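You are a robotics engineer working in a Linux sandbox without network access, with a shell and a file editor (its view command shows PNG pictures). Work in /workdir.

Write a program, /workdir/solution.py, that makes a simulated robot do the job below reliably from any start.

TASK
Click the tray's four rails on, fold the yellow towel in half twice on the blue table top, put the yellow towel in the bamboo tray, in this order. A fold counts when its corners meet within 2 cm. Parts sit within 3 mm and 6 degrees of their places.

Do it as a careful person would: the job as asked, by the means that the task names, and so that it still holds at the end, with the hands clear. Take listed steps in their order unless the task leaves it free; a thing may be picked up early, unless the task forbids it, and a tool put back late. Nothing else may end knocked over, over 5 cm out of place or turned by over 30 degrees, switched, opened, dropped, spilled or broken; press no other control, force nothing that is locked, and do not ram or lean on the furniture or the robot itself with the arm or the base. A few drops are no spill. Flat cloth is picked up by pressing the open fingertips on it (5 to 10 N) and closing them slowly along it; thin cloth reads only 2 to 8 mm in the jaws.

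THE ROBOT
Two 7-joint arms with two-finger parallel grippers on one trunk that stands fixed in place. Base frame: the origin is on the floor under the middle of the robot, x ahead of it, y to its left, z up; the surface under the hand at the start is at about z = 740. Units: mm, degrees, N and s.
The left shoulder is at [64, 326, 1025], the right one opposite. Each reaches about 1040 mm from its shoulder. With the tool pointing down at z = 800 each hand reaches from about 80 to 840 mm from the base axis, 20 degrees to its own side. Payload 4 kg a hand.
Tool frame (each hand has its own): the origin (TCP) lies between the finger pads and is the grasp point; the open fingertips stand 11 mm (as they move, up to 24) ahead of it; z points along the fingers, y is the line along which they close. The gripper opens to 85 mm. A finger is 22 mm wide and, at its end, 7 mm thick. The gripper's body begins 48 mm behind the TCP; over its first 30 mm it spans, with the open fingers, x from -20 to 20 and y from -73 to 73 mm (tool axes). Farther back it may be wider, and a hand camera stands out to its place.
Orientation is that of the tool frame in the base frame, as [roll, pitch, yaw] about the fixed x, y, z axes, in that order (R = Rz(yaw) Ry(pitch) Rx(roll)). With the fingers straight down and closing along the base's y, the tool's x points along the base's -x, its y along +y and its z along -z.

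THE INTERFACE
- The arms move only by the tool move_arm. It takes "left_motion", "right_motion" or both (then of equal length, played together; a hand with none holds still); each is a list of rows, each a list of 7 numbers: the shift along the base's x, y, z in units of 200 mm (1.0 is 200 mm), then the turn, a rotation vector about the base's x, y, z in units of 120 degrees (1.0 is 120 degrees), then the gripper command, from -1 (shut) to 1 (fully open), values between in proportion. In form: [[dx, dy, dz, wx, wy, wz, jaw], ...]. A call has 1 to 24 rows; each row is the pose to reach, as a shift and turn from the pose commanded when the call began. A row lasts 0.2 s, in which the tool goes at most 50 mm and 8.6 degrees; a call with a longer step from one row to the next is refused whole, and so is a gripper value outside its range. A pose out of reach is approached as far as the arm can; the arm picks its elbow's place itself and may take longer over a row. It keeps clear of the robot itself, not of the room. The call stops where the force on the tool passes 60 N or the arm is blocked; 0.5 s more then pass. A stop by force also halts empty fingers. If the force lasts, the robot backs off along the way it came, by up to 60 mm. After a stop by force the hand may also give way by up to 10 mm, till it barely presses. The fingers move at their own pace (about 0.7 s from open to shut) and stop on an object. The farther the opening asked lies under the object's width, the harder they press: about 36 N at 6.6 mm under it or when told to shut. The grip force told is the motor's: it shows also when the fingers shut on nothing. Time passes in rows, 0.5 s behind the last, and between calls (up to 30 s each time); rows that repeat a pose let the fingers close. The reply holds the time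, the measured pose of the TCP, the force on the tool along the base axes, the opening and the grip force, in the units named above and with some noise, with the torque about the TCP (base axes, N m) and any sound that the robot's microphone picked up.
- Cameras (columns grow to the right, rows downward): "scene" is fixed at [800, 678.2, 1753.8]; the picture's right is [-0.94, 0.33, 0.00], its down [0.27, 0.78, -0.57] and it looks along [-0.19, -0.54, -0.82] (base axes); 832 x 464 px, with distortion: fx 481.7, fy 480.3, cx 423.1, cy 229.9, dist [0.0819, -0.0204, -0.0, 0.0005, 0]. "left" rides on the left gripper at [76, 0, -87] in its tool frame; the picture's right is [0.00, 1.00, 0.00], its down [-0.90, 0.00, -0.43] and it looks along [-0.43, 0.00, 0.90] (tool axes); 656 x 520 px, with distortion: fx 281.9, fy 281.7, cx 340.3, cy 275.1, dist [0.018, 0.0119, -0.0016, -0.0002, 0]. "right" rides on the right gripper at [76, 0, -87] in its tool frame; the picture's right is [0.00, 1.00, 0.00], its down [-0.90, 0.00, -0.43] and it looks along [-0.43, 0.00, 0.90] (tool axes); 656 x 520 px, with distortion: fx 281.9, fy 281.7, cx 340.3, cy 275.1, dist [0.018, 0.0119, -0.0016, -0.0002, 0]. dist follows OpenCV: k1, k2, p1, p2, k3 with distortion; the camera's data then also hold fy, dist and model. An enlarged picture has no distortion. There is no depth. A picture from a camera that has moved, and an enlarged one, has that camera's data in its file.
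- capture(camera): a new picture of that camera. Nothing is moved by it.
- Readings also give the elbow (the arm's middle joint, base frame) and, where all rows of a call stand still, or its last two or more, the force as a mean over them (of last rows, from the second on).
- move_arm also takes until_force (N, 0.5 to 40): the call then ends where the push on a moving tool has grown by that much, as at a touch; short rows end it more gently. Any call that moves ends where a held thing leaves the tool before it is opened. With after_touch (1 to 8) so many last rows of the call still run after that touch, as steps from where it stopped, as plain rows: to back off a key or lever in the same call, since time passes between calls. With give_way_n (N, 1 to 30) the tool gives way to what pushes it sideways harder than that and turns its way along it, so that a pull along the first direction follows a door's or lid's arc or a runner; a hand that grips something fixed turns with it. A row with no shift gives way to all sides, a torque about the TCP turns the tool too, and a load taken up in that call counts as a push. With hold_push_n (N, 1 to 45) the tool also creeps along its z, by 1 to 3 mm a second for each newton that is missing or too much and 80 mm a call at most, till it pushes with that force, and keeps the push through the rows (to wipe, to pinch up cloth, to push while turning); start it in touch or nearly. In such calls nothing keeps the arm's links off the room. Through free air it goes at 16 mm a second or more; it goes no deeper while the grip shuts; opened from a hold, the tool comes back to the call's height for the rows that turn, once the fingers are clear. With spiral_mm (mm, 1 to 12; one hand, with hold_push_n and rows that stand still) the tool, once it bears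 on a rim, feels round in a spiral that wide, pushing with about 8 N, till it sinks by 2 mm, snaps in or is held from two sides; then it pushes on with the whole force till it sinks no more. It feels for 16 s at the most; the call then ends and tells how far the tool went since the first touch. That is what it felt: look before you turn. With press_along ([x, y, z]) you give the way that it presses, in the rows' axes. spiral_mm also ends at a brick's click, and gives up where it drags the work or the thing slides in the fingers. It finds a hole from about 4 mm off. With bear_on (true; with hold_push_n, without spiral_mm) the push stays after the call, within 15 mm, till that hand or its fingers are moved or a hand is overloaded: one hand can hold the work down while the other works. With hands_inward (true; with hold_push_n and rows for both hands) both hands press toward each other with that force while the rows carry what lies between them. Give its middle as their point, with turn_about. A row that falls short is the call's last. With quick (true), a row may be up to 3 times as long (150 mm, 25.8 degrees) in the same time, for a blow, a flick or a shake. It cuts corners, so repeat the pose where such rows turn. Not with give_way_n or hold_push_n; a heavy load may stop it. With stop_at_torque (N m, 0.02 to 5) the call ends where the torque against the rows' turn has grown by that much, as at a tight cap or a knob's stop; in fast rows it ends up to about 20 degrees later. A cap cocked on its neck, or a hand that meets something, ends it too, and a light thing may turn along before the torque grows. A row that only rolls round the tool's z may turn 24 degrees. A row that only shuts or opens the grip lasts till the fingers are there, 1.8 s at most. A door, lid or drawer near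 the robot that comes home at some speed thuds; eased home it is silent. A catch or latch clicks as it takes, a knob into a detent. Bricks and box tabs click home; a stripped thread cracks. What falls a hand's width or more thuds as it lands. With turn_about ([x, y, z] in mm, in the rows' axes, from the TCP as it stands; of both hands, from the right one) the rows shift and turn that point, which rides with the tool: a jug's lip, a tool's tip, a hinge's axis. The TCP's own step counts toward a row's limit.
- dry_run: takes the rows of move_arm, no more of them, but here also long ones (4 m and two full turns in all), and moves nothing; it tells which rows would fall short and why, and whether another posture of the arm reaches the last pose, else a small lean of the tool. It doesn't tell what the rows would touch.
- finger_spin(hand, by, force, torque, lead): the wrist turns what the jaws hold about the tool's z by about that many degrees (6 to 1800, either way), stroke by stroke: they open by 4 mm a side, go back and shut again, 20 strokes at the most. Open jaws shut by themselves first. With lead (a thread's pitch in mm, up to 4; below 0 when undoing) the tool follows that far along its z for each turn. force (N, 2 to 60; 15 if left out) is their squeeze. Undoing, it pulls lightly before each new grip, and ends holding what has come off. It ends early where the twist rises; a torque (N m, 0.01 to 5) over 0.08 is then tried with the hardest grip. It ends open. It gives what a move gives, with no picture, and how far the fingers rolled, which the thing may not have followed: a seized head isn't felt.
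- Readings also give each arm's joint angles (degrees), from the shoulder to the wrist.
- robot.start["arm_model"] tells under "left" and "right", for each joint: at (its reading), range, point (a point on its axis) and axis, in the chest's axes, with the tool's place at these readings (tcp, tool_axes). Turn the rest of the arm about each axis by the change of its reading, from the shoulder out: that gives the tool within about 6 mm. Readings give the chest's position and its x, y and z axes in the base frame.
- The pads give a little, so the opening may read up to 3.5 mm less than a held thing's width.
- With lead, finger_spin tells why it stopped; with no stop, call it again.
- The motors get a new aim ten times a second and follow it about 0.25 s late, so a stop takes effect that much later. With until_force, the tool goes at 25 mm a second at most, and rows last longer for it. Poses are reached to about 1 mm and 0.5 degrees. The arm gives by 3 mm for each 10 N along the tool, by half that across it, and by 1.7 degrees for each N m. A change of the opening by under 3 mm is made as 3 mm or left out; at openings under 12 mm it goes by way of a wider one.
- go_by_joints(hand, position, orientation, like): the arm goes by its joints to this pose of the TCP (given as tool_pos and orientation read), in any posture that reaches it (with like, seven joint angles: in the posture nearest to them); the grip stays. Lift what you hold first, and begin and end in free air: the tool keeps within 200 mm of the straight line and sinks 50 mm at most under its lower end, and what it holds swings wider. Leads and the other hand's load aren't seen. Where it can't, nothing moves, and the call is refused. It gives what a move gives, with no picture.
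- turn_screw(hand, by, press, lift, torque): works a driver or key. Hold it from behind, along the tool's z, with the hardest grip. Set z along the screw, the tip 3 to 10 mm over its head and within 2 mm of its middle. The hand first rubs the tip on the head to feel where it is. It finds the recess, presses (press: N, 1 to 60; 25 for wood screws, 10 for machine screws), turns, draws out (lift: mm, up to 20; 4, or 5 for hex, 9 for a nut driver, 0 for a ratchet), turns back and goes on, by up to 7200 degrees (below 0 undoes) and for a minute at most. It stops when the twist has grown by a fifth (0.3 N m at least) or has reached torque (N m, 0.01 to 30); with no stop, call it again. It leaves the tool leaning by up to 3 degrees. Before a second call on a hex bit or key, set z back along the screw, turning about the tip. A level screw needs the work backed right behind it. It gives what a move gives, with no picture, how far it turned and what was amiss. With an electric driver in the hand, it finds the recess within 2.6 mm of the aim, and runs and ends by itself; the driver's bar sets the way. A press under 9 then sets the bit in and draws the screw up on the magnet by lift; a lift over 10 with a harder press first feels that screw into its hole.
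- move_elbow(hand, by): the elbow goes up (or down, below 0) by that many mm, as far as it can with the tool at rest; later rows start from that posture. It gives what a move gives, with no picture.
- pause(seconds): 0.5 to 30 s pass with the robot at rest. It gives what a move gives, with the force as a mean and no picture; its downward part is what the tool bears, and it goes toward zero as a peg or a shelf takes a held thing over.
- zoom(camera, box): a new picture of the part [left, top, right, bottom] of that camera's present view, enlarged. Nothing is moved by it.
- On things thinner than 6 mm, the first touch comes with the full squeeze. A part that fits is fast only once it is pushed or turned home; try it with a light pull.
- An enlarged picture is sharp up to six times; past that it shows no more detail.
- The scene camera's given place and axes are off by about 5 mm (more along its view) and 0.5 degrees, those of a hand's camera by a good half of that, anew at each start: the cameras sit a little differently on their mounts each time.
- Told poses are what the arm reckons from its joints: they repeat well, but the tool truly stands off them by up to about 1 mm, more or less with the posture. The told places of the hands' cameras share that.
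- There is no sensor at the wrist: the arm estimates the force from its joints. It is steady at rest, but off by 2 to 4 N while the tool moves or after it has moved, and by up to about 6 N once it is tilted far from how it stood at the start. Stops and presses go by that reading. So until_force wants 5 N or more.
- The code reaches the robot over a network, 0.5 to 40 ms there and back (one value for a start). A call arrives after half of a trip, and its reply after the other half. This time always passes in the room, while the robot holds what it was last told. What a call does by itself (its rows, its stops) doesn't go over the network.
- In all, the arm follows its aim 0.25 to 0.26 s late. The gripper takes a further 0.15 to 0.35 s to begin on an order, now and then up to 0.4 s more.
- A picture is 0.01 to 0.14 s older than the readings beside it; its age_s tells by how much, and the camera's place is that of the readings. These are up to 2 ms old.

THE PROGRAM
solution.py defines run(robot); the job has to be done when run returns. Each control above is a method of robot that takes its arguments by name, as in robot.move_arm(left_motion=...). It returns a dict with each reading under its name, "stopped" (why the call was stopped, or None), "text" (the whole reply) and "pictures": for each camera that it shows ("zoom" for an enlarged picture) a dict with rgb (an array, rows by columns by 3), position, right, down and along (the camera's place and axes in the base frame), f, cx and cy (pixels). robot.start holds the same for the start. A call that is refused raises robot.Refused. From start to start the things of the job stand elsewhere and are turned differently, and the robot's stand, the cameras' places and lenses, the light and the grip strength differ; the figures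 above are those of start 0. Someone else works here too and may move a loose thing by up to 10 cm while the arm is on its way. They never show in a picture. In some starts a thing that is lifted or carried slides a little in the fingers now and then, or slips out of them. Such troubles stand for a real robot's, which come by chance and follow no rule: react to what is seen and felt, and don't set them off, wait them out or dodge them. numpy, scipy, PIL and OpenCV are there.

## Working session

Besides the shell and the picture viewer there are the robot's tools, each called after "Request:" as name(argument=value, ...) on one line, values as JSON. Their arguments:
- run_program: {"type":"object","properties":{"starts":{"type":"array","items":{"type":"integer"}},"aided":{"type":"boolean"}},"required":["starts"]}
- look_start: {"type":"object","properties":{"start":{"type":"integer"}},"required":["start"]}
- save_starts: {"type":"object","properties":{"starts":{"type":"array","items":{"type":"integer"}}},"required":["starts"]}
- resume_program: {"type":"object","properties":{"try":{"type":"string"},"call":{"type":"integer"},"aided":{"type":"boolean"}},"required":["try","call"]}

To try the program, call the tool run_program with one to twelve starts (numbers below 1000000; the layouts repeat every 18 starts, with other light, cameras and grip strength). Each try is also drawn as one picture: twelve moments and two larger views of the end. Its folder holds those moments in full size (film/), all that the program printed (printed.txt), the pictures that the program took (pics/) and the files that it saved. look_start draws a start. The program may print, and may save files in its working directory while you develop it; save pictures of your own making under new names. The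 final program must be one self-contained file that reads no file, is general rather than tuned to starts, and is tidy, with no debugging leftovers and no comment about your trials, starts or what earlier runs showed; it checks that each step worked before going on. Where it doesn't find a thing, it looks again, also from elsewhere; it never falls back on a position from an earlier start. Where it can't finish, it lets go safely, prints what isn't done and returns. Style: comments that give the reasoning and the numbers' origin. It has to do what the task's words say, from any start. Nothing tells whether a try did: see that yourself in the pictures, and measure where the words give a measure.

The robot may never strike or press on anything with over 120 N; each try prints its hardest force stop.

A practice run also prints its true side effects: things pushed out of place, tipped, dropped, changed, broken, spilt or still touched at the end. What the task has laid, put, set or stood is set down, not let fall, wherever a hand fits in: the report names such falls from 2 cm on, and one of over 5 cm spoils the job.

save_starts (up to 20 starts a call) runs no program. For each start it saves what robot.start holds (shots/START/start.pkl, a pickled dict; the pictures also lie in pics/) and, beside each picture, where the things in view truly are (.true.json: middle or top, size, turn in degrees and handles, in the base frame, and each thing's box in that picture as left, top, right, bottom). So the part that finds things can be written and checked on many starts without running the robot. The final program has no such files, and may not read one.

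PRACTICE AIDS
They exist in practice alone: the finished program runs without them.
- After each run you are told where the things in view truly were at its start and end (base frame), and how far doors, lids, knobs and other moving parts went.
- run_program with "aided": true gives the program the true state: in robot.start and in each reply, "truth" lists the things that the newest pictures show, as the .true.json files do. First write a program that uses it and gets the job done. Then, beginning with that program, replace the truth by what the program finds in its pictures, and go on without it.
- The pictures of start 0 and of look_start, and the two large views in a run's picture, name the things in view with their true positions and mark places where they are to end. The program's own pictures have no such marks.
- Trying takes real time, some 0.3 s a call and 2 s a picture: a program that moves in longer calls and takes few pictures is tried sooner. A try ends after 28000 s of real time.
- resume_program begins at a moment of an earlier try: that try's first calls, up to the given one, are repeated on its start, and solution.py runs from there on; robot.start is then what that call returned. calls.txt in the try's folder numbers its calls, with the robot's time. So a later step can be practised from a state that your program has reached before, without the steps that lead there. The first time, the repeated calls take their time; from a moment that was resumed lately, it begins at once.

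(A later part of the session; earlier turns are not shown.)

Request:
run_program(starts=[18,20,24,25,27,28,30,31,34,35], aided=true)

```text
start 18: the program ran to its end; ended at 551 s after 317 calls; force stops 0; side effects: none; picture: runs/025_start18/film.png
truly, at the start (base frame, mm): bamboo tray middle [610.0, -247.0, 758.0], turned 133.0 degrees; long tray rail middle [459.0, 405.0, 747.0], turned 127.0 degrees; long tray rail middle [460.0, 184.0, 747.0], turned -9.0 degrees; short tray rail middle [704.0, 421.0, 747.0], turned 152.0 degrees; short tray rail middle [584.0, 247.0, 747.0], turned -49.0 degrees; yellow towel middle [619.0, 59.0, 760.0], its own corners [[558.0, 159.0, 741.0], [555.0, 16.0, 741.0], [733.0, -3.0, 741.0], [678.0, 187.0, 741.0]], 22% lying open; bamboo tray top [610.0, -247.0, 748.0], turned -47.0 degrees
truly, at the end (base frame, mm): bamboo tray middle [611.0, -247.0, 758.0], turned 133.0 degrees; long tray rail middle [459.0, 405.0, 747.0], turned 127.0 degrees; long tray rail middle [683.0, -324.0, 779.0], turned 133.0 degrees; short tray rail middle [704.0, 421.0, 747.0], turned 152.0 degrees; short tray rail middle [471.0, 196.0, 747.0], turned -105.0 degrees; yellow towel middle [612.0, 30.0, 758.0], its own corners [[475.0, 20.0, 747.0], [556.0, -8.0, 741.0], [744.0, 2.0, 742.0], [624.0, 178.0, 741.0]], 21% lying open; blue table top top [670.0, 35.0, 740.0], turned 90.0 degrees; bamboo tray top [611.0, -247.0, 748.0], turned -47.0 degrees; cutlery divider middle [475.0, 610.0, 795.0], turned -90.0 degrees; cutlery divider middle [511.0, 610.0, 795.0], turned -90.0 degrees; divider packing middle [493.0, 610.0, 752.0], turned -90.0 degrees; drain bung middle [413.0, 610.0, 751.0], turned -90.0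 degrees; cutlery holder middle [608.0, 610.0, 784.0], turned -90.0 degrees
Trying again, because the right hand missed the rail

start 20: the program ran to its end; ended at 789 s after 470 calls; force stops 0; side effects: none; picture: runs/025_start20/film.png
truly, at the start (base frame, mm): bamboo tray middle [658.0, -403.0, 758.0], turned -31.0 degrees; long tray rail middle [519.0, 318.0, 747.0], turned 91.0 degrees; long tray rail middle [629.0, 225.0, 753.0], turned -116.0 degrees; short tray rail middle [720.0, 97.0, 747.0], turned -152.0 degrees; short tray rail middle [451.0, -65.0, 747.0], turned -96.0 degrees; yellow towel middle [657.0, -98.0, 760.0], its own corners [[625.0, 14.0, 741.0], [577.0, -127.0, 749.0], [754.0, -172.0, 742.0], [769.0, -8.0, 751.0]], 21% lying open; blue table top top [671.0, -115.0, 740.0], turned 90.0 degrees; bamboo tray top [658.0, -403.0, 748.0], turned 149.0 degrees; cutlery divider middle [511.0, 460.0, 795.0], turned -90.0 degrees; cutlery divider middle [475.0, 460.0, 795.0], turned -90.0 degrees; cutlery holder middle [608.0, 460.0, 784.0], turned -90.0 degrees; divider packing middle [493.0, 460.0, 752.0], turned -90.0 degrees; drain bung middle [413.0, 460.0, 751.0], turned -90.0 degrees
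truly, at the end (base frame, mm): bamboo tray middle [627.0, -399.0, 758.0], turned -30.0 degrees; long tray rail middle [442.0, -65.0, 753.0], turned 0.0 degrees; long tray rail middle [719.0, -453.0, 779.0], turned -30.0 degrees; short tray rail middle [555.0, -523.0, 779.0], turned -31.0 degrees; short tray rail middle [700.0, -276.0, 779.0], turned -30.0 degrees; yellow towel middle [657.0, -98.0, 760.0], its own corners [[625.0, 14.0, 741.0], [577.0, -127.0, 749.0], [754.0, -172.0, 742.0], [769.0, -8.0, 751.0]], 21% lying open; blue table top top [671.0, -115.0, 740.0], turned 90.0 degrees; bamboo tray top [627.0, -399.0, 748.0], turned 150.0 degrees; cutlery divider middle [475.0, 460.0, 795.0], turned -90.0 degrees; cutlery divider middle [511.0, 460.0, 795.0], turned -90.0 degrees; drain bung middle [419.0, 448.0, 751.0], turned -75.0 degrees; glass prong middle [497.0, 545.0, 801.0], turned -90.0 degrees; divider packing middle [493.0, 460.0, 752.0], turned -90.0 degrees; glass prong middle [541.0, 545.0, 801.0], turned -90.0 degrees; glass prong middle [585.0, 545.0, 801.0], turned -90.0 degrees; cutlery holder middle [608.0, 460.0, 784.0], turned -90.0 degrees
Trying again, because the tray is not where it was
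Trying again, because stopped in row 18 (left hand): the arm was blocked (upper arm on something outside); the commanded pose is now the measured one
Trying again, because the jaws missed the rail
Trying again, because the rail did not click home
Trying again, because stopped in row 16 (left hand): the arm was blocked (upper arm on something outside); the commanded pose is now the measured one
Trying again, because the tray is not where it was
Trying again, because stopped in row 17 (left hand): the arm was blocked (upper arm on something outside); the commanded pose is now the measured one
Trying again, because the tray is not where it was
Trying again, because stopped in row 17 (left hand): the arm was blocked (upper arm on something outside); the commanded pose is now the measured one
Trying again, because the tray is not where it was
Trying again, because stopped in row 17 (left hand): the arm was blocked (upper arm on something outside); the commanded pose is now the measured one
Trying again, because the tray is not where it was
Trying again, because stopped in row 17 (left hand): the arm was blocked (upper arm on something outside); the commanded pose is now the measured one
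Trying again, because the tray is not where it was

start 24: the program ran to its end; ended at 613 s after 385 calls; force stops 0; side effects: rack bung tipped; rack bung was pushed out of place; picture: runs/025_start24/film.png
truly, at the start (base frame, mm): bamboo tray middle [626.0, -293.0, 758.0], turned -28.0 degrees; long tray rail middle [453.0, 408.0, 753.0], turned -92.0 degrees; long tray rail middle [520.0, 298.0, 753.0], turned -101.0 degrees; short tray rail middle [525.0, 214.0, 747.0], turned 7.0 degrees; short tray rail middle [437.0, 31.0, 747.0], turned -98.0 degrees; yellow towel middle [569.0, 9.0, 760.0], its own corners [[508.0, 109.0, 741.0], [505.0, -34.0, 741.0], [683.0, -53.0, 741.0], [629.0, 137.0, 741.0]], 22% lying open; blue table top top [621.0, -15.0, 740.0], turned 90.0 degrees; bamboo tray top [626.0, -293.0, 748.0], turned 152.0 degrees; cutlery divider middle [461.0, 560.0, 795.0], turned -90.0 degrees; cutlery divider middle [425.0, 560.0, 795.0], turned -90.0 degrees; cutlery holder middle [558.0, 560.0, 784.0], turned -90.0 degrees; divider packing middle [443.0, 560.0, 752.0], turned -90.0 degrees
truly, at the end (base frame, mm): bamboo tray middle [626.0, -293.0, 758.0], turned -28.0 degrees; long tray rail middle [371.0, 48.0, 758.0], turned -18.0 degrees; long tray rail middle [402.0, 54.0, 753.0], turned -19.0 degrees; short tray rail middle [559.0, -419.0, 779.0], turned -28.0 degrees; short tray rail middle [694.0, -167.0, 779.0], turned -28.0 degrees; yellow towel middle [569.0, 9.0, 760.0], its own corners [[508.0, 109.0, 741.0], [505.0, -34.0, 741.0], [683.0, -53.0, 741.0], [629.0, 137.0, 741.0]], 22% lying open; blue table top top [621.0, -15.0, 740.0], turned 90.0 degrees; bamboo tray top [626.0, -293.0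, 748.0], turned 152.0 degrees; cutlery divider middle [425.0, 560.0, 795.0], turned -90.0 degrees; cutlery divider middle [461.0, 560.0, 795.0], turned -90.0 degrees; drain bung middle [360.0, 541.0, 751.0], turned -113.0 degrees; divider packing middle [443.0, 560.0, 752.0], turned -90.0 degrees; cutlery holder middle [558.0, 560.0, 784.0], turned -90.0 degrees; glass prong middle [447.0, 645.0, 801.0], turned -90.0 degrees; glass prong middle [491.0, 645.0, 801.0], turned -90.0 degrees; glass prong middle [535.0, 645.0, 801.0], turned -90.0 degrees
Trying again, because stopped in row 18 (left hand): the arm was blocked (upper arm on something outside); the commanded pose is now the measured one
Trying again, because the tray is not where it was
Trying again, because stopped in row 4 (left hand): the held thing left the tool; the commanded pose is now the measured one
Trying again, because stopped in row 11 (left hand): the held thing left the tool; the commanded pose is now the measured one
Trying again, because the tray is not where it was
Trying again, because the tray is not where it was
Trying again, because the tray is not where it was
Trying again, because the tray is not where it was
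Trying again, because the tray is not where it was
Trying again, because the tray is not where it was
Trying again, because the tray is not where it was
Trying again, because the tray is not where it was
Trying again, because stopped in row 3 (right hand): the held thing left the tool; the commanded pose is now the measured one
Trying again, because the jaws missed the rail

start 25: the program ran to its end; ended at 516 s after 315 calls; force stops 0; side effects: none; picture: runs/025_start25/film.png
truly, at the start (base frame, mm): bamboo tray middle [660.0, -311.0, 758.0], turned 83.0 degrees; long tray rail middle [576.0, 399.0, 747.0], turned 109.0 degrees; long tray rail middle [623.0, 314.0, 753.0], turned -92.0 degrees; short tray rail middle [718.0, 141.0, 747.0], turned -23.0 degrees; short tray rail middle [431.0, 84.0, 747.0], turned -107.0 degrees; yellow towel middle [619.0, -41.0, 760.0], its own corners [[558.0, 59.0, 741.0], [555.0, -84.0, 741.0], [733.0, -103.0, 741.0], [679.0, 87.0, 741.0]], 22% lying open; blue table top top [671.0, -65.0, 740.0], turned 90.0 degrees; bamboo tray top [660.0, -311.0, 748.0], turned -97.0 degrees; cutlery divider middle [475.0, 510.0, 795.0], turned -90.0 degrees; cutlery divider middle [511.0, 510.0, 795.0], turned -90.0 degrees; divider packing middle [493.0, 510.0, 752.0], turned -90.0 degrees; cutlery holder middle [608.0, 510.0, 784.0], turned -90.0 degrees; drain bung middle [413.0, 510.0, 751.0], turned -90.0 degrees; glass prong middle [497.0, 595.0, 801.0], turned -90.0 degrees; glass prong middle [541.0, 595.0, 801.0], turned -90.0 degrees; glass prong middle [585.0, 595.0, 801.0], turned -90.0 degrees
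truly, at the end (base frame, mm): bamboo tray middle [588.0, -313.0, 758.0], turned 83.0 degrees; long tray rail middle [576.0, 399.0, 747.0], turned 109.0 degrees; long tray rail middle [623.0, 314.0, 753.0], turned -92.0 degrees; short tray rail middle [541.0, 127.0, 747.0], turned 45.0 degrees; short tray rail middle [461.0, 190.0, 747.0], turned -75.0 degrees; yellow towel middle [619.0, -41.0, 760.0], its own corners [[558.0, 59.0, 741.0], [555.0, -84.0, 741.0], [733.0, -103.0, 741.0], [679.0, 87.0, 741.0]], 22% lying open; blue table top top [671.0, -65.0, 740.0], turned 90.0 degrees; bamboo tray top [588.0, -313.0, 748.0], turned -97.0 degrees; cutlery divider middle [511.0, 510.0, 795.0], turned -90.0 degrees; cutlery divider middle [475.0, 510.0, 795.0], turned -90.0 degrees; cutlery holder middle [608.0, 510.0, 784.0], turned -90.0 degrees; divider packing middle [493.0, 510.0, 752.0], turned -90.0 degrees; drain bung middle [413.0, 510.0, 751.0], turned -90.0 degrees
Trying again, because the jaws missed the rail
Trying again, because stopped in row 8 (left hand): the held thing left the tool; the commanded pose is now the measured one

start 27: the program ran to its end; ended at 239 s after 139 calls; force stops 0; side effects: none; picture: runs/025_start27/film.png
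truly, at the start (base frame, mm): bamboo tray middle [502.0, -352.0, 758.0], turned 10.0 degrees; long tray rail middle [504.0, 406.0, 747.0], turned 133.0 degrees; long tray rail middle [407.0, 265.0, 753.0], turned -82.0 degrees; short tray rail middle [534.0, 175.0, 747.0], turned -145.0 degrees; short tray rail middle [322.0, 39.0, 747.0], turned 93.0 degrees; yellow towel middle [519.0, -41.0, 760.0], its own corners [[458.0, 59.0, 741.0], [455.0, -84.0, 741.0], [633.0, -103.0, 741.0], [579.0, 87.0, 741.0]], 22% lying open; blue table top top [570.0, -65.0, 740.0], turned 90.0 degrees; bamboo tray top [502.0, -352.0, 748.0], turned -170.0 degrees; cutlery holder middle [508.0, 510.0, 784.0], turned -90.0 degrees; cutlery divider middle [411.0, 510.0, 795.0], turned -90.0 degrees; cutlery divider middle [375.0, 510.0, 795.0], turned -90.0 degrees; divider packing middle [393.0, 510.0, 752.0], turned -90.0 degrees; drain bung middle [313.0, 510.0, 751.0], turned -90.0 degrees; glass prong middle [485.0, 595.0, 801.0], turned -90.0 degrees; glass prong middle [529.0, 595.0, 801.0], turned -90.0 degrees
truly, at the end (base frame, mm): bamboo tray middle [503.0, -351.0, 758.0], turned 10.0 degrees; long tray rail middle [607.0, -333.0, 779.0], turned 10.0 degrees; long tray rail middle [407.0, 265.0, 753.0], turned -82.0 degrees; short tray rail middle [478.0, -210.0, 779.0], turned 10.0 degrees; short tray rail middle [528.0, -492.0, 779.0], turned 10.0 degrees; yellow towel middle [519.0, -41.0, 760.0], its own corners [[458.0, 59.0, 741.0], [455.0, -84.0, 741.0], [633.0, -103.0, 741.0], [579.0, 87.0, 741.0]], 22% lying open; blue table top top [570.0, -65.0, 740.0], turned 90.0 degrees; bamboo tray top [503.0, -351.0, 748.0], turned -170.0 degrees; cutlery divider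 middle [411.0, 510.0, 795.0], turned -90.0 degrees; cutlery divider middle [375.0, 510.0, 795.0], turned -90.0 degrees; cutlery holder middle [508.0, 510.0, 784.0], turned -90.0 degrees; divider packing middle [393.0, 510.0, 752.0], turned -90.0 degrees; glass prong middle [397.0, 595.0, 801.0], turned -90.0 degrees; glass prong middle [441.0, 595.0, 801.0], turned -90.0 degrees; drain bung middle [313.0, 510.0, 751.0], turned -90.0 degrees; glass prong middle [485.0, 595.0, 801.0], turned -90.0 degrees
Trying again, because the jaws missed the rail

start 28: the program ran to its end; ended at 745 s after 451 calls; force stops 0; side effects: none; picture: runs/025_start28/film.png
truly, at the start (base frame, mm): bamboo tray middle [428.0, -419.0, 758.0], turned 112.0 degrees; long tray rail middle [351.0, 402.0, 747.0], turned 72.0 degrees; long tray rail middle [606.0, 278.0, 747.0], turned -16.0 degrees; short tray rail middle [321.0, 299.0, 753.0], turned 19.0 degrees; short tray rail middle [368.0, 159.0, 747.0], turned -171.0 degrees; yellow towel middle [517.0, 4.0, 760.0], its own corners [[454.0, 113.0, 741.0], [449.0, -36.0, 741.0], [605.0, -86.0, 741.0], [612.0, 114.0, 741.0]], 23% lying open; blue table top top [520.0, -15.0, 740.0], turned 90.0 degrees; bamboo tray top [428.0, -419.0, 748.0], turned -68.0 degrees; cutlery holder middle [458.0, 560.0, 784.0], turned -90.0 degrees; cutlery divider middle [325.0, 560.0, 795.0], turned -90.0 degrees
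truly, at the end (base frame, mm): bamboo tray middle [421.0, -424.0, 758.0], turned 111.0 degrees; long tray rail middle [286.0, 184.0, 779.0], turned 0.0 degrees; long tray rail middle [286.0, 32.0, 753.0], turned 180.0 degrees; short tray rail middle [321.0, 301.0, 753.0], turned 19.0 degrees; short tray rail middle [554.0, -372.0, 779.0], turned -69.0 degrees; yellow towel middle [516.0, 3.0, 758.0], its own corners [[454.0, 113.0, 741.0], [449.0, -36.0, 741.0], [601.0, -91.0, 744.0], [612.0, 114.0, 741.0]], 24% lying open; blue table top top [520.0, -15.0, 740.0], turned 90.0 degrees; bamboo tray top [421.0, -424.0, 748.0], turned -69.0 degrees; cutlery divider middle [361.0, 560.0, 795.0], turned -90.0 degrees; cutlery divider middle [325.0, 560.0, 795.0], turned -90.0 degrees; cutlery holder middle [458.0, 560.0, 784.0], turned -90.0 degrees; divider packing middle [343.0, 560.0, 752.0], turned -90.0 degrees; glass prong middle [391.0, 645.0, 801.0], turned -90.0 degrees; glass prong middle [435.0, 645.0, 801.0], turned -90.0 degrees; glass prong middle [347.0, 645.0, 801.0], turned -90.0 degrees; glass prong middle [479.0, 645.0, 801.0], turned -90.0 degrees
Trying again, because the jaws missed the rail
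Trying again, because stopped in row 3 (left hand): the held thing left the tool; the commanded pose is now the measured one
Trying again, because stopped in row 11 (right hand): the held thing left the tool; the commanded pose is now the measured one
Trying again, because the rail did not click home
Trying again, because the rail did not click home
Trying again, because the jaws missed the rail
Trying again, because the rail did not click home
Trying again, because the jaws missed the rail
Trying again, because the rail did not click home
Trying again, because the tray is not where it was
Trying again, because the tray is not where it was
Trying again, because a pose was out of reach
Trying again, because the rail did not click home
Trying again, because the right hand missed the rail
Trying again, because the tray is not where it was
Trying again, because stopped in row 15 (left hand): the arm was blocked (upper arm on something outside); the commanded pose is now the measured one

start 30: the program ran to its end; ended at 192 s after 115 calls; force stops 0; side effects: none; picture: runs/025_start30/film.png
truly, at the start (base frame, mm): bamboo tray middle [557.0, -399.0, 758.0], turned 103.0 degrees; long tray rail middle [626.0, 284.0, 753.0], turned -67.0 degrees; long tray rail middle [563.0, 366.0, 747.0], turned 90.0 degrees; short tray rail middle [606.0, 68.0, 747.0], turned -179.0 degrees; short tray rail middle [468.0, 121.0, 747.0], turned -110.0 degrees; yellow towel middle [626.0, -103.0, 759.0], its own corners [[580.0, 7.0, 741.0], [550.0, -140.0, 741.0], [728.0, -201.0, 741.0], [721.0, -1.0, 741.0]], 22% lying open; blue table top top [621.0, -115.0, 740.0], turned 90.0 degrees; bamboo tray top [557.0, -399.0, 748.0], turned -77.0 degrees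; cutlery divider middle [461.0, 460.0, 795.0], turned -90.0 degrees; cutlery divider middle [425.0, 460.0, 795.0], turned -90.0 degrees
truly, at the end (base frame, mm): bamboo tray middle [557.0, -398.0, 758.0], turned 102.0 degrees; long tray rail middle [428.0, -234.0, 753.0], turned 144.0 degrees; long tray rail middle [563.0, 366.0, 747.0], turned 90.0 degrees; short tray rail middle [697.0, -368.0, 779.0], turned -78.0 degrees; short tray rail middle [418.0, -429.0, 779.0], turned -78.0 degrees; yellow towel middle [626.0, -103.0, 759.0], its own corners [[580.0, 7.0, 741.0], [550.0, -140.0, 741.0], [728.0, -201.0, 741.0], [721.0, -1.0, 741.0]], 22% lying open; blue table top top [621.0, -115.0, 740.0], turned 90.0 degrees; bamboo tray top [557.0, -398.0, 748.0], turned -78.0 degrees; cutlery divider middle [425.0, 460.0, 795.0], turned -90.0 degrees; cutlery divider middle [461.0, 460.0, 795.0], turned -90.0 degrees; glass prong middle [447.0, 545.0, 801.0], turned -90.0 degrees; drain bung middle [363.0, 460.0, 751.0], turned -90.0 degrees; divider packing middle [443.0, 460.0, 752.0], turned -90.0 degrees; glass prong middle [491.0, 545.0, 801.0], turned -90.0 degrees; cutlery holder middle [558.0, 460.0, 784.0], turned -90.0 degrees; glass prong middle [535.0, 545.0, 801.0], turned -90.0 degrees
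Trying again, because stopped in row 5 (left hand): the held thing left the tool; the commanded pose is now the measured one
Trying again, because the rail does not sit right in the hand

start 31: the program ran to its end; ended at 636 s after 387 calls; force stops 0; side effects: none; picture: runs/025_start31/film.png
truly, at the start (base frame, mm): bamboo tray middle [532.0, -330.0, 758.0], turned -119.0 degrees; long tray rail middle [451.0, 317.0, 753.0], turned -79.0 degrees; long tray rail middle [489.0, 421.0, 747.0], turned -76.0 degrees; short tray rail middle [467.0, 174.0, 747.0], turned -77.0 degrees; short tray rail middle [358.0, 92.0, 747.0], turned -113.0 degrees; yellow towel middle [519.0, -41.0, 760.0], its own corners [[458.0, 59.0, 741.0], [455.0, -84.0, 741.0], [633.0, -103.0, 741.0], [579.0, 87.0, 741.0]], 22% lying open; blue table top top [571.0, -65.0, 740.0], turned 90.0 degrees; bamboo tray top [532.0, -330.0, 748.0], turned 61.0 degrees; cutlery divider middle [411.0, 510.0, 795.0], turned -90.0 degrees; cutlery holder middle [508.0, 510.0, 784.0], turned -90.0 degrees; cutlery divider middle [375.0, 510.0, 795.0], turned -90.0 degrees; divider packing middle [393.0, 510.0, 752.0], turned -90.0 degrees; glass prong middle [485.0, 595.0, 801.0], turned -90.0 degrees; glass prong middle [529.0, 595.0, 801.0], turned -90.0 degrees; glass prong middle [441.0, 595.0, 801.0], turned -90.0 degrees; drain bung middle [313.0, 510.0, 751.0], turned -90.0 degrees
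truly, at the end (base frame, mm): bamboo tray middle [531.0, -330.0, 758.0], turned -119.0 degrees; long tray rail middle [343.0, 132.0, 753.0], turned 180.0 degrees; long tray rail middle [489.0, 421.0, 747.0], turned -76.0 degrees; short tray rail middle [406.0, -260.0, 779.0], turned 61.0 degrees; short tray rail middle [656.0, -399.0, 779.0], turned 61.0 degrees; yellow towel middle [519.0, -41.0, 760.0], its own corners [[458.0, 59.0, 741.0], [455.0, -84.0, 741.0], [633.0, -103.0, 741.0], [579.0, 87.0, 741.0]], 22% lying open; blue table top top [571.0, -65.0, 740.0], turned 90.0 degrees; bamboo tray top [531.0, -330.0, 748.0], turned 61.0 degrees; cutlery divider middle [411.0, 508.0, 795.0], turned -89.0 degrees; cutlery divider middle [375.0, 506.0, 795.0], turned -89.0 degrees; cutlery holder middle [508.0, 510.0, 784.0], turned -90.0 degrees; divider packing middle [393.0, 507.0, 752.0], turned -89.0 degrees; glass prong middle [412.0, 588.0, 801.0], turned -78.0 degrees; glass prong middle [452.0, 592.0, 801.0], turned -84.0 degrees; drain bung middle [313.0, 510.0, 751.0], turned -90.0 degrees; glass prong middle [496.0, 592.0, 801.0], turned -86.0 degrees
Trying again, because the tray is not where it was
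Trying again, because stopped in row 17 (left hand): the arm was blocked (upper arm on something outside); the commanded pose is now the measured one
Trying again, because stopped in row 17 (left hand): the arm was blocked (upper arm on something outside); the commanded pose is now the measured one
Trying again, because stopped in row 17 (left hand): the arm was blocked (upper arm on something outside); the commanded pose is now the measured one
Trying again, because stopped in row 17 (left hand): the arm was blocked (upper arm on something outside); the commanded pose is now the measured one
Trying again, because stopped in row 17 (left hand): the arm was blocked (upper arm on something outside); the commanded pose is now the measured one
Trying again, because stopped in row 17 (left hand): the arm was blocked (upper arm on something outside); the commanded pose is now the measured one
Trying again, because stopped in row 17 (left hand): the arm was blocked (upper arm on something outside); the commanded pose is now the measured one
Trying again, because the jaws missed the rail
Trying again, because stopped in row 10 (left hand): the arm was blocked (forearm on something outside); the commanded pose is now the measured one
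Trying again, because stopped in row 17 (left hand): the arm was blocked (upper arm on something outside); the commanded pose is now the measured one
Trying again, because stopped in row 17 (left hand): the arm was blocked (forearm on something outside); the commanded pose is now the measured one
Trying again, because stopped in row 17 (left hand): the arm was blocked (forearm on something outside); the commanded pose is now the measured one
Trying again, because stopped in row 18 (left hand): the arm was blocked (forearm on something outside); the commanded pose is now the measured one

start 34: the program ran to its end; ended at 322 s after 176 calls; force stops 0; side effects: linen rail1 is still touched; picture: runs/025_start34/film.png
truly, at the start (base frame, mm): bamboo tray middle [559.0, -289.0, 758.0], turned -170.0 degrees; long tray rail middle [568.0, 462.0, 747.0], turned 51.0 degrees; long tray rail middle [594.0, 332.0, 747.0], turned -82.0 degrees; short tray rail middle [625.0, 254.0, 747.0], turned -175.0 degrees; short tray rail middle [521.0, 112.0, 747.0], turned -116.0 degrees; yellow towel middle [729.0, -12.0, 759.0], its own corners [[663.0, 98.0, 741.0], [650.0, -60.0, 741.0], [835.0, -84.0, 744.0], [811.0, 103.0, 741.0]], 25% lying open; bamboo tray top [559.0, -289.0, 748.0], turned 10.0 degrees; cutlery divider middle [525.0, 560.0, 795.0], turned -90.0 degrees; cutlery divider middle [561.0, 560.0, 795.0], turned -90.0 degrees; drain bung middle [463.0, 560.0, 751.0], turned -90.0 degrees; divider packing middle [543.0, 560.0, 752.0], turned -90.0 degrees
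truly, at the end (base frame, mm): bamboo tray middle [556.0, -293.0, 758.0], turned -167.0 degrees; long tray rail middle [659.0, -270.0, 779.0], turned 13.0 degrees; long tray rail middle [607.0, 56.0, 907.0], turned 179.0 degrees; short tray rail middle [525.0, -154.0, 779.0], turned 13.0 degrees; short tray rail middle [587.0, -433.0, 779.0], turned 12.0 degrees; yellow towel middle [729.0, -12.0, 759.0], its own corners [[663.0, 98.0, 741.0], [650.0, -60.0, 741.0], [835.0, -84.0, 744.0], [811.0, 103.0, 741.0]], 25% lying open; blue table top top [721.0, -15.0, 740.0], turned 90.0 degrees; bamboo tray top [556.0, -293.0, 748.0], turned 13.0 degrees
Trying again, because the rail did not click home
Trying again, because stopped in row 3 (left hand): the arm was blocked (upper arm on something outside); the commanded pose is now the measured one

start 35: the program ran to its end; ended at 573 s after 373 calls; force stops 0; side effects: none; picture: runs/025_start35/film.png
truly, at the start (base frame, mm): bamboo tray middle [598.0, -316.0, 758.0], turned 92.0 degrees; long tray rail middle [381.0, 124.0, 747.0], turned 102.0 degrees; long tray rail middle [365.0, 356.0, 747.0], turned -120.0 degrees; short tray rail middle [432.0, 240.0, 753.0], turned -1.0 degrees; short tray rail middle [639.0, 174.0, 747.0], turned -108.0 degrees; yellow towel middle [519.0, -41.0, 760.0], its own corners [[458.0, 59.0, 741.0], [455.0, -84.0, 741.0], [633.0, -103.0, 741.0], [579.0, 87.0, 741.0]], 22% lying open; blue table top top [571.0, -65.0, 740.0], turned 90.0 degrees; bamboo tray top [598.0, -316.0, 748.0], turned -88.0 degrees; cutlery divider middle [411.0, 510.0, 795.0], turned -90.0 degrees; cutlery holder middle [508.0, 510.0, 784.0], turned -90.0 degrees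; cutlery divider middle [375.0, 510.0, 795.0], turned -90.0 degrees; divider packing middle [393.0, 510.0, 752.0], turned -90.0 degrees; drain bung middle [313.0, 510.0, 751.0], turned -90.0 degrees; glass prong middle [485.0, 595.0, 801.0], turned -90.0 degrees; glass prong middle [529.0, 595.0, 801.0], turned -90.0 degrees; glass prong middle [441.0, 595.0, 801.0], turned -90.0 degrees
truly, at the end (base frame, mm): bamboo tray middle [599.0, -316.0, 758.0], turned 92.0 degrees; long tray rail middle [603.0, -422.0, 779.0], turned 92.0 degrees; long tray rail middle [335.0, 138.0, 747.0], turned -180.0 degrees; short tray rail middle [432.0, 240.0, 753.0], turned -1.0 degrees; short tray rail middle [742.0, -310.0, 779.0], turned -88.0 degrees; yellow towel middle [519.0, -41.0, 760.0], its own corners [[458.0, 59.0, 741.0], [455.0, -84.0, 741.0], [633.0, -103.0, 741.0], [579.0, 87.0, 741.0]], 22% lying open; blue table top top [571.0, -65.0, 740.0], turned 90.0 degrees; bamboo tray top [599.0, -316.0, 748.0], turned -88.0 degrees; cutlery divider middle [411.0, 510.0, 795.0], turned -90.0 degrees; cutlery divider middle [375.0, 510.0, 795.0], turned -90.0 degrees; cutlery holder middle [508.0, 510.0, 784.0], turned -90.0 degrees; divider packing middle [393.0, 510.0, 752.0], turned -90.0 degrees; glass prong middle [397.0, 595.0, 801.0], turned -90.0 degrees; glass prong middle [441.0, 595.0, 801.0], turned -90.0 degrees; drain bung middle [313.0, 510.0, 751.0], turned -90.0 degrees; glass prong middle [485.0, 595.0, 801.0], turned -90.0 degrees
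Trying again, because a pose was out of reach
Trying again, because a pose was out of reach
Trying again, because a pose was out of reach
Trying again, because a pose was out of reach
Trying again, because a pose was out of reach
Trying again, because a pose was out of reach
Trying again, because a pose was out of reach
Trying again, because a pose was out of reach
Trying again, because a pose was out of reach
Trying again, because a pose was out of reach
Trying again, because stopped in row 3 (left hand): the held thing left the tool; the commanded pose is now the measured one
Trying again, because a pose was out of reach
Trying again, because a pose was out of reach
Trying again, because stopped in row 3 (left hand): the held thing left the tool; the commanded pose is now the measured one
Trying again, because a pose was out of reach
Trying again, because a pose was out of reach
```

```bash
cd /workdir && ls . dev runs | head -100 && wc -l dev/*.py && cat dev/lib.py
```

```text
.:
dev
pics
runs
shots
solution.py
start0

dev:
b.sh
d24.py
dbg.py
ex.py
ld.py
lib.py
m1.py
mont.py
off.py
old
ortho.py
rails.py
railwork.py
t_rails.py
tray.py

runs:
002_start0
003_start0
004_start0
005_start12
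005_start16
006_start0
007_start0
008_start0
009_start0
010_start0
011_start0
012_start0
013_start0
014_start0
015_start0
016_start0
017_start0
018_start0
019_start0
020_start0
021_start0
022_start0
023_start1
023_start2
023_start3
023_start4
023_start5
023_start6
024_start22
024_start25
024_start26
024_start27
024_start28
024_start29
024_start30
024_start31
024_start32
024_start33
024_start34
024_start35
025_start18
025_start20
025_start24
025_start25
025_start27
025_start28
025_start30
025_start31
025_start34
025_start35
    2 dev/d24.py
   62 dev/dbg.py
  110 dev/ex.py
   10 dev/ld.py
  351 dev/lib.py
   10 dev/m1.py
   13 dev/mont.py
   13 dev/off.py
    8 dev/ortho.py
  136 dev/rails.py
  329 dev/railwork.py
   19 dev/t_rails.py
   91 dev/tray.py
 1154 total
from collections import namedtuple

import cv2
import numpy as np
from scipy import ndimage
from scipy.optimize import least_squares
from scipy.spatial.transform import Rotation

HANDS = ("left", "right")
OTHER = {"left": "right", "right": "left"}
SIDE = {"left": 1.0, "right": -1.0}
SHOULDER = {"left": np.array([64.0, 326.0, 1025.0]), "right": np.array([64.0, -326.0, 1025.0])}
UPPER_ARM, FOREARM, WRIST = 421.0, 314.0, 310.0     # from the arm model; WRIST ends at the TCP
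REACH = 712.0                               # shoulder to wrist: 735 with a straight elbow, less a margin
TIP = 24.0                                  # nearly shut fingertips stand this far ahead of the TCP
CAMERA = np.array([76.0, 0.0, -87.0])       # a hand camera's place in the tool frame
GAZE = np.array([-0.125, 0.0, 0.992])       # halfway between the picture's top and the fingertips
TABLE_Z = 740.0
TABLE_HALF = np.array([314.0, 487.0])       # of the blue top, along x and y
UP = np.array([0.0, 0.0, 1.0])


class Mishap(Exception):
    """A step went wrong in a way that a new look and another try may mend."""


class Stuck(Exception):
    """A step can't be done; the text says why."""


def unit(v):
    v = np.asarray(v, float)
    return v / max(np.linalg.norm(v), 1e-9)


def way(deg):
    return np.array([np.cos(np.radians(deg)), np.sin(np.radians(deg))])


def angle(v):
    return float(np.degrees(np.arctan2(v[1], v[0])))


def wrap(deg, period=360.0):
    return (deg + period / 2) % period - period / 2


def across(v):
    return np.array([-v[1], v[0]])


def at(xy, z):
    return np.array([xy[0], xy[1], z], float)


def dist(a, b):
    return float(np.linalg.norm(np.asarray(a, float) - np.asarray(b, float)))


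def ramp(value, low, high):
    return np.clip((value - low) / (high - low), 0, 1)


def grid(centre, heading, half, z, cell):
    """Points of a level rectangle; rows run along heading, columns to its left."""
    u = np.arange(-half[0], half[0] + cell / 2, cell)[:, None, None]
    v = np.arange(-half[1], half[1] + cell / 2, cell)[None, :, None]
    return at(centre, z) + u * at(way(heading), 0) + v * at(across(way(heading)), 0)


def disc(radius):
    return cv2.getStructuringElement(cv2.MORPH_ELLIPSE, (2 * int(round(radius)) + 1,) * 2)


def largest_patch(mask):
    labels, count = ndimage.label(mask)
    return labels == 1 + np.bincount(labels.ravel())[1:].argmax() if count else mask


# ---------------------------------------------------------------- poses

def pose(point, heading, lean=(0.0, 0.0), opening=85.0):
    """A hand's state as [x, y, z, heading, lean x, lean y, opening].

    heading is the compass direction of the tool's x (the camera's side) with the fingers
    down; it is never wrapped, so that paths keep off the wrist's stop at about +-180.
    lean then tips the fingers toward that level direction by its length in degrees."""
    return np.array([*point, heading, *lean, opening], float)


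def swing(lean):
    return Rotation.from_rotvec([lean[1], -lean[0], 0.0], degrees=True).as_matrix()


def axes(q):
    c, s = way(q[3])
    return swing(q[4:6]) @ np.array([[c, s, 0.0], [s, -c, 0.0], [0.0, 0.0, -1.0]])


def changed(q, point=None, heading=None, lean=None, opening=None, shift=(0, 0, 0)):
    return pose((q[:3] if point is None else np.asarray(point, float)) + shift,
                q[3] if heading is None else heading, q[4:6] if lean is None else lean,
                q[6] if opening is None else opening)


def tip_of(q):
    return q[:3] + TIP * axes(q)[:, 2]


def tip_pose(tip, heading, lean=(0.0, 0.0), opening=85.0):
    """The pose that has the shut fingertips at that point."""
    q = pose(tip, heading, lean, opening)
    q[:3] -= TIP * axes(q)[:, 2]
    return q


def in_reach(hand, q):
    """Whether the arm, elbow up, gets there without straightening or bending the wrist to its stop (117)."""
    z = axes(q)[:, 2]
    line = q[:3] - WRIST * z - SHOULDER[hand]
    span = np.linalg.norm(line)
    if not 300 < span <= REACH:
        return False
    line /= span
    at_wrist = np.arccos((span ** 2 + FOREARM ** 2 - UPPER_ARM ** 2) / (2 * span * FOREARM))
    forearm = line * np.cos(at_wrist) - unit(UP - line[2] * line) * np.sin(at_wrist)
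    return forearm @ z > np.cos(np.radians(107))


def outward(hand, point):
    return angle(np.asarray(point[:2]) - SHOULDER[hand][:2])


def heading_near(hand, point, heading, period=360.0):
    """The same heading, counted from the middle of the wrist's range (camera outward)."""
    middle = outward(hand, point)
    return middle + wrap(heading - middle, period)


def reaching(hand, tip, heading, lean=(0.0, 0.0), opening=85.0):
    """Fingertips at tip, leaning away from the shoulder by as little as the reach demands."""
    for extra in range(0, 90, 2):
        q = tip_pose(tip, heading, lean + extra * way(outward(hand, tip)), opening)
        if in_reach(hand, q):
            return q
    return tip_pose(tip, heading, lean, opening)


def viewing(hand, point, heading, distance):
    """The pose that has point in the middle of what the hand's camera sees past the open fingers."""
    for lean in range(0, 60, 2):
        q = pose(point, heading, lean * way(outward(hand, point)))
        q[:3] -= axes(q) @ (CAMERA + distance * GAZE)
        if in_reach(hand, q):
            break
    return q


def aside(hand):
    """Where an idle hand waits, clear of the other arm and of its camera's view."""
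    return pose((400.0, 400.0 * SIDE[hand], 1020.0), 0.0)


# ---------------------------------------------------------------- pictures

class View:
    """A hand camera's picture, freed of distortion, with its colours measured against the blue top.

    red is log(R/G) and yellow is log(G/B), each less the top's own value, so that neither shade nor
    colour cast matters. Measured (red, yellow): top (0, 0), rail (0.45, 0.3), tray (0.4, 0.52),
    towel (0.45, 0.9 and more), the towel's stripes (0.25, 0.3)."""

    def __init__(self, picture, mount, opening, tint=None):
        self.K = np.array([[picture["f"], 0, picture["cx"]],
                           [0, picture.get("fy", picture["f"]), picture["cy"]], [0, 0, 1.0]])
        self.told = (np.array(picture["position"], float),
                     np.array([picture["right"], picture["down"], picture["along"]], float))
        self.correct(mount)
        rows, cols = picture["rgb"].shape[:2]
        u, v = cv2.initUndistortRectifyMap(self.K, np.array(picture.get("dist", np.zeros(5)), float),
                                           None, self.K, (cols, rows), cv2.CV_32FC1)
        rgb = cv2.remap(picture["rgb"].astype(np.float32), u, v, cv2.INTER_LINEAR, None, cv2.BORDER_REPLICATE)
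        self.log = np.log(cv2.GaussianBlur(rgb, (0, 0), 0.6) + 12.0)
        # The fingertips begin 0.10 to 0.16 below the optical axis, the knuckles 0.33 below it.
        side, low = np.abs(u - self.K[0, 2]) / self.K[0, 0], (v - self.K[1, 2]) / self.K[1, 1]
        gap, tips = opening / 255.0, 0.08 + 0.06 * opening / 85.0
        fingers = (low > tips) & (side > gap - 0.04) & (side < gap + 0.16 + 1.2 * (low - tips))
        self.seen = (u > 1) & (u < cols - 2) & (v > 1) & (v < rows - 2) & ~fingers & (low < 0.30)
        chroma = self.log[..., :2] - self.log[..., 1:]
        if tint is None:        # the top is the one large bluish thing in a first, wide view
            tint = chroma[self.seen][np.argsort(chroma[self.seen].sum(1))[self.seen.sum() // 8]]
        like_top = self.seen & (np.abs(chroma - tint).max(2) < 0.1)
        self.tint = np.median(chroma[like_top], axis=0) if like_top.sum() > 5000 else tint
        self.red, self.yellow = np.moveaxis(chroma - self.tint, 2, 0)
        self.blue = self.seen & (np.abs(self.red) < 0.14) & (np.abs(self.yellow) < 0.2)

    def correct(self, mount):
        """mount: how far the camera truly sits off its told place (mm) and axes (degrees)."""
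        place, R = self.told
        self.place = place + mount[:3] @ R
        self.R = Rotation.from_rotvec(mount[3:], degrees=True).as_matrix() @ R

    def pixels(self, points):
        c = (np.asarray(points, float) - self.place) @ self.R.T @ self.K.T
        return np.clip(c[..., :2] / np.maximum(c[..., 2:], 1e-3), -5000, 5000)

    def on_level(self, pixels, z):
        rays = np.column_stack([pixels, np.ones(len(pixels))]) @ np.linalg.inv(self.K).T @ self.R
        return self.place + rays * ((z - self.place[2]) / rays[:, 2])[:, None]

    def sample(self, points, image):
        """The image's values at a 2-d array of points; 0 outside the picture."""
        uv = self.pixels(points).astype(np.float32)
        return cv2.remap(image.astype(np.float32), uv[..., 0], uv[..., 1], cv2.INTER_LINEAR)

    def shows(self, points):
        return self.sample(points, self.seen) > 0.99

    def region(self, outline):
        """The pixels within a convex outline of points in space."""
        mask = np.zeros(self.seen.shape, np.uint8)
        ahead = outline[(outline - self.place) @ self.R[2] > 30]
        if len(ahead):
            cv2.fillConvexPoly(mask, cv2.convexHull(np.round(self.pixels(ahead)).astype(np.int32)), 1)
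        return mask > 0

    def edges(self, points, normals, span):
        """For each point of an expected outline: how far out (mm) the colour changes most."""
        steps = np.linspace(-span, span, 41)
        line = points[:, None] + steps[None, :, None] * normals[:, None]
        profile = ndimage.gaussian_filter1d(self.sample(line, self.log), 1.0, axis=1)
        slope = np.linalg.norm(np.gradient(profile, steps, axis=1), axis=2)
        k = np.clip(slope.argmax(1), 1, len(steps) - 2)
        a, b, c = (slope[np.arange(len(k)), k + i] for i in (-1, 0, 1))
        between = np.clip(0.5 * (a - c) / np.minimum(a - 2 * b + c, -1e-6), -1, 1)
        return steps[k] + between * (steps[1] - steps[0])


# ---------------------------------------------------------------- the robot at its table

class Bench:
    """The arms and their cameras, with what is known of the table and the tray."""

    def __init__(self, robot):
        self.robot = robot
        self.q = {h: pose((0, 0, 0), -180.0 * SIDE[h]) for h in HANDS}
        self.mount = {h: np.zeros(6) for h in HANDS}
        self.tint = {h: None for h in HANDS}
        self.table = None           # middle of the blue top
        self.tray = None            # x, y and the heading of its length
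        self.tray_home = None       # where the tray is to go back to, once it has been pulled away
        self.filled = set()         # sides of the tray that have their rail
        self.clicks = 0
        self.take(robot.start)

    def take(self, reply):
        """Rows are relative, so each call starts from the pose that was last measured."""
        self.reply = reply
        self.clicks += "snap" in str(reply.get("heard"))
        for h in HANDS:
            R = Rotation.from_euler("xyz", reply[h + "_orientation"], degrees=True).as_matrix()
            lean = unit(R[:2, 2]) * np.degrees(np.arccos(np.clip(-R[2, 2], -1, 1)))
            heading = angle((swing(lean).T @ R)[:2, 0])
            old = self.q[h]
            self.q[h] = pose(reply[h + "_tool_pos"], old[3] + wrap(heading - old[3]), lean, old[6])

    def width(self, hand):
        return self.reply[hand + "_grip_width"]

    def rows(self, hand, states):
        start = self.q[hand]
        return [[*((q[:3] - start[:3]) / 200.0),
                 *(Rotation.from_matrix(axes(q) @ axes(start).T).as_rotvec(degrees=True) / 120.0),
                 float(np.clip(q[6] / 42.5 - 1, -1, 1))] for q in states]

    def move(self, step=42.0, turn=7.5, rest=0, **goals):
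        """Go through one pose or a list of poses for each hand named, in rows of at most step mm and
        turn degrees; other keywords go to move_arm. Tells whether a touch that was asked for ended it."""
        paths = {h: np.atleast_2d(goals.pop(h)) for h in HANDS if h in goals}
        states = {h: [] for h in paths}
        last = {h: self.q[h] for h in paths}
        for k in range(len(next(iter(paths.values())))):
            gaps = [paths[h][k] - last[h] for h in paths]
            n = int(np.ceil(max(max(np.linalg.norm(g[:3]) / step, np.linalg.norm(g[3:6]) / turn, 1)
                                for g in gaps)))
            for h, gap in zip(paths, gaps):
                states[h] += [last[h] + gap * (i + 1) / n for i in range(n)]
                last[h] = paths[h][k]
        for h in paths:
            states[h] += [last[h]] * rest
        total = len(states[h])
        size = int(np.ceil(total / np.ceil(total / 20)))
        for i in range(0, total, size):
            part = {h: states[h][i:i + size] for h in paths}
            try:
                reply = self.robot.move_arm(**{h + "_motion": self.rows(h, part[h]) for h in paths}, **goals)
            except self.robot.Refused as refusal:
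                raise Mishap(f"a move was refused: {refusal}")
            for h in paths:
                self.q[h] = part[h][-1].copy()
            self.take(reply)
            if reply["stopped"] and "as much as was asked" in reply["stopped"]:
                return True
            if reply["stopped"] and "spiral_mm" not in goals:
                raise Mishap(reply["stopped"])
            if "out of reach" in reply["text"]:
                raise Mishap("a pose was out of reach")
        return False

    def reset_posture(self, hand, q):
        """Go to q with the shoulder bent forward and the elbow up: all joints are mid-range there."""
        side, bearing = SIDE[hand], outward(hand, q)
        like = [-side * bearing, 25, 0, 85, 0, 70, -side * (q[3] - bearing)]
        reply = self.robot.go_by_joints(
            hand=hand, position=q[:3].tolist(), like=[float(a) for a in like],
            orientation=Rotation.from_matrix(axes(q)).as_euler("xyz", degrees=True).tolist())
        self.q[hand] = changed(q, opening=self.q[hand][6])
        self.take(reply)

    def grip(self, hand, opening):
        self.move(**{hand: changed(self.q[hand], opening=opening)})

    def lift(self, hand, z):
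        """Straight up to z at least, leaning only if the reach demands it."""
        q = self.q[hand]
        if q[2] < z:
            self.move(**{hand: reaching(hand, tip_of(q) + (z - q[2]) * UP, q[3], q[4:6], q[6])})

    def look(self, hand):
        picture = self.robot.capture(camera=hand)["pictures"][hand]
        view = View(picture, self.mount[hand], self.width(hand), self.tint[hand])
        self.tint[hand] = view.tint
        return view

    def look_at(self, hand, xy, distance, heading=0.0):
        """A picture of that place on the table, with the other hand out of the way."""
        self.move(**{hand: viewing(hand, at(xy, TABLE_Z), heading, distance), OTHER[hand]: aside(OTHER[hand])})
        return self.look(hand)

    def inside(self, xy):
        """How far xy lies within the edges of the blue top."""
        return (TABLE_HALF - np.abs(np.asarray(xy)[..., :2] - self.table)).min(-1)


def find_table(views):
    """The middle of the top's rectangle that takes in the most blue and the least else."""
    cell = 4.0
    level = grid((620.0, 0.0), 0, (700, 900), TABLE_Z, cell)
    votes = sum(v.sample(level, 2.0 * largest_patch(v.blue) - v.seen) for v in views)
    score = ndimage.uniform_filter(votes, 2 * (TABLE_HALF // cell) + 1, mode="constant")
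    return level[np.unravel_index(score.argmax(), score.shape)][:2]
```

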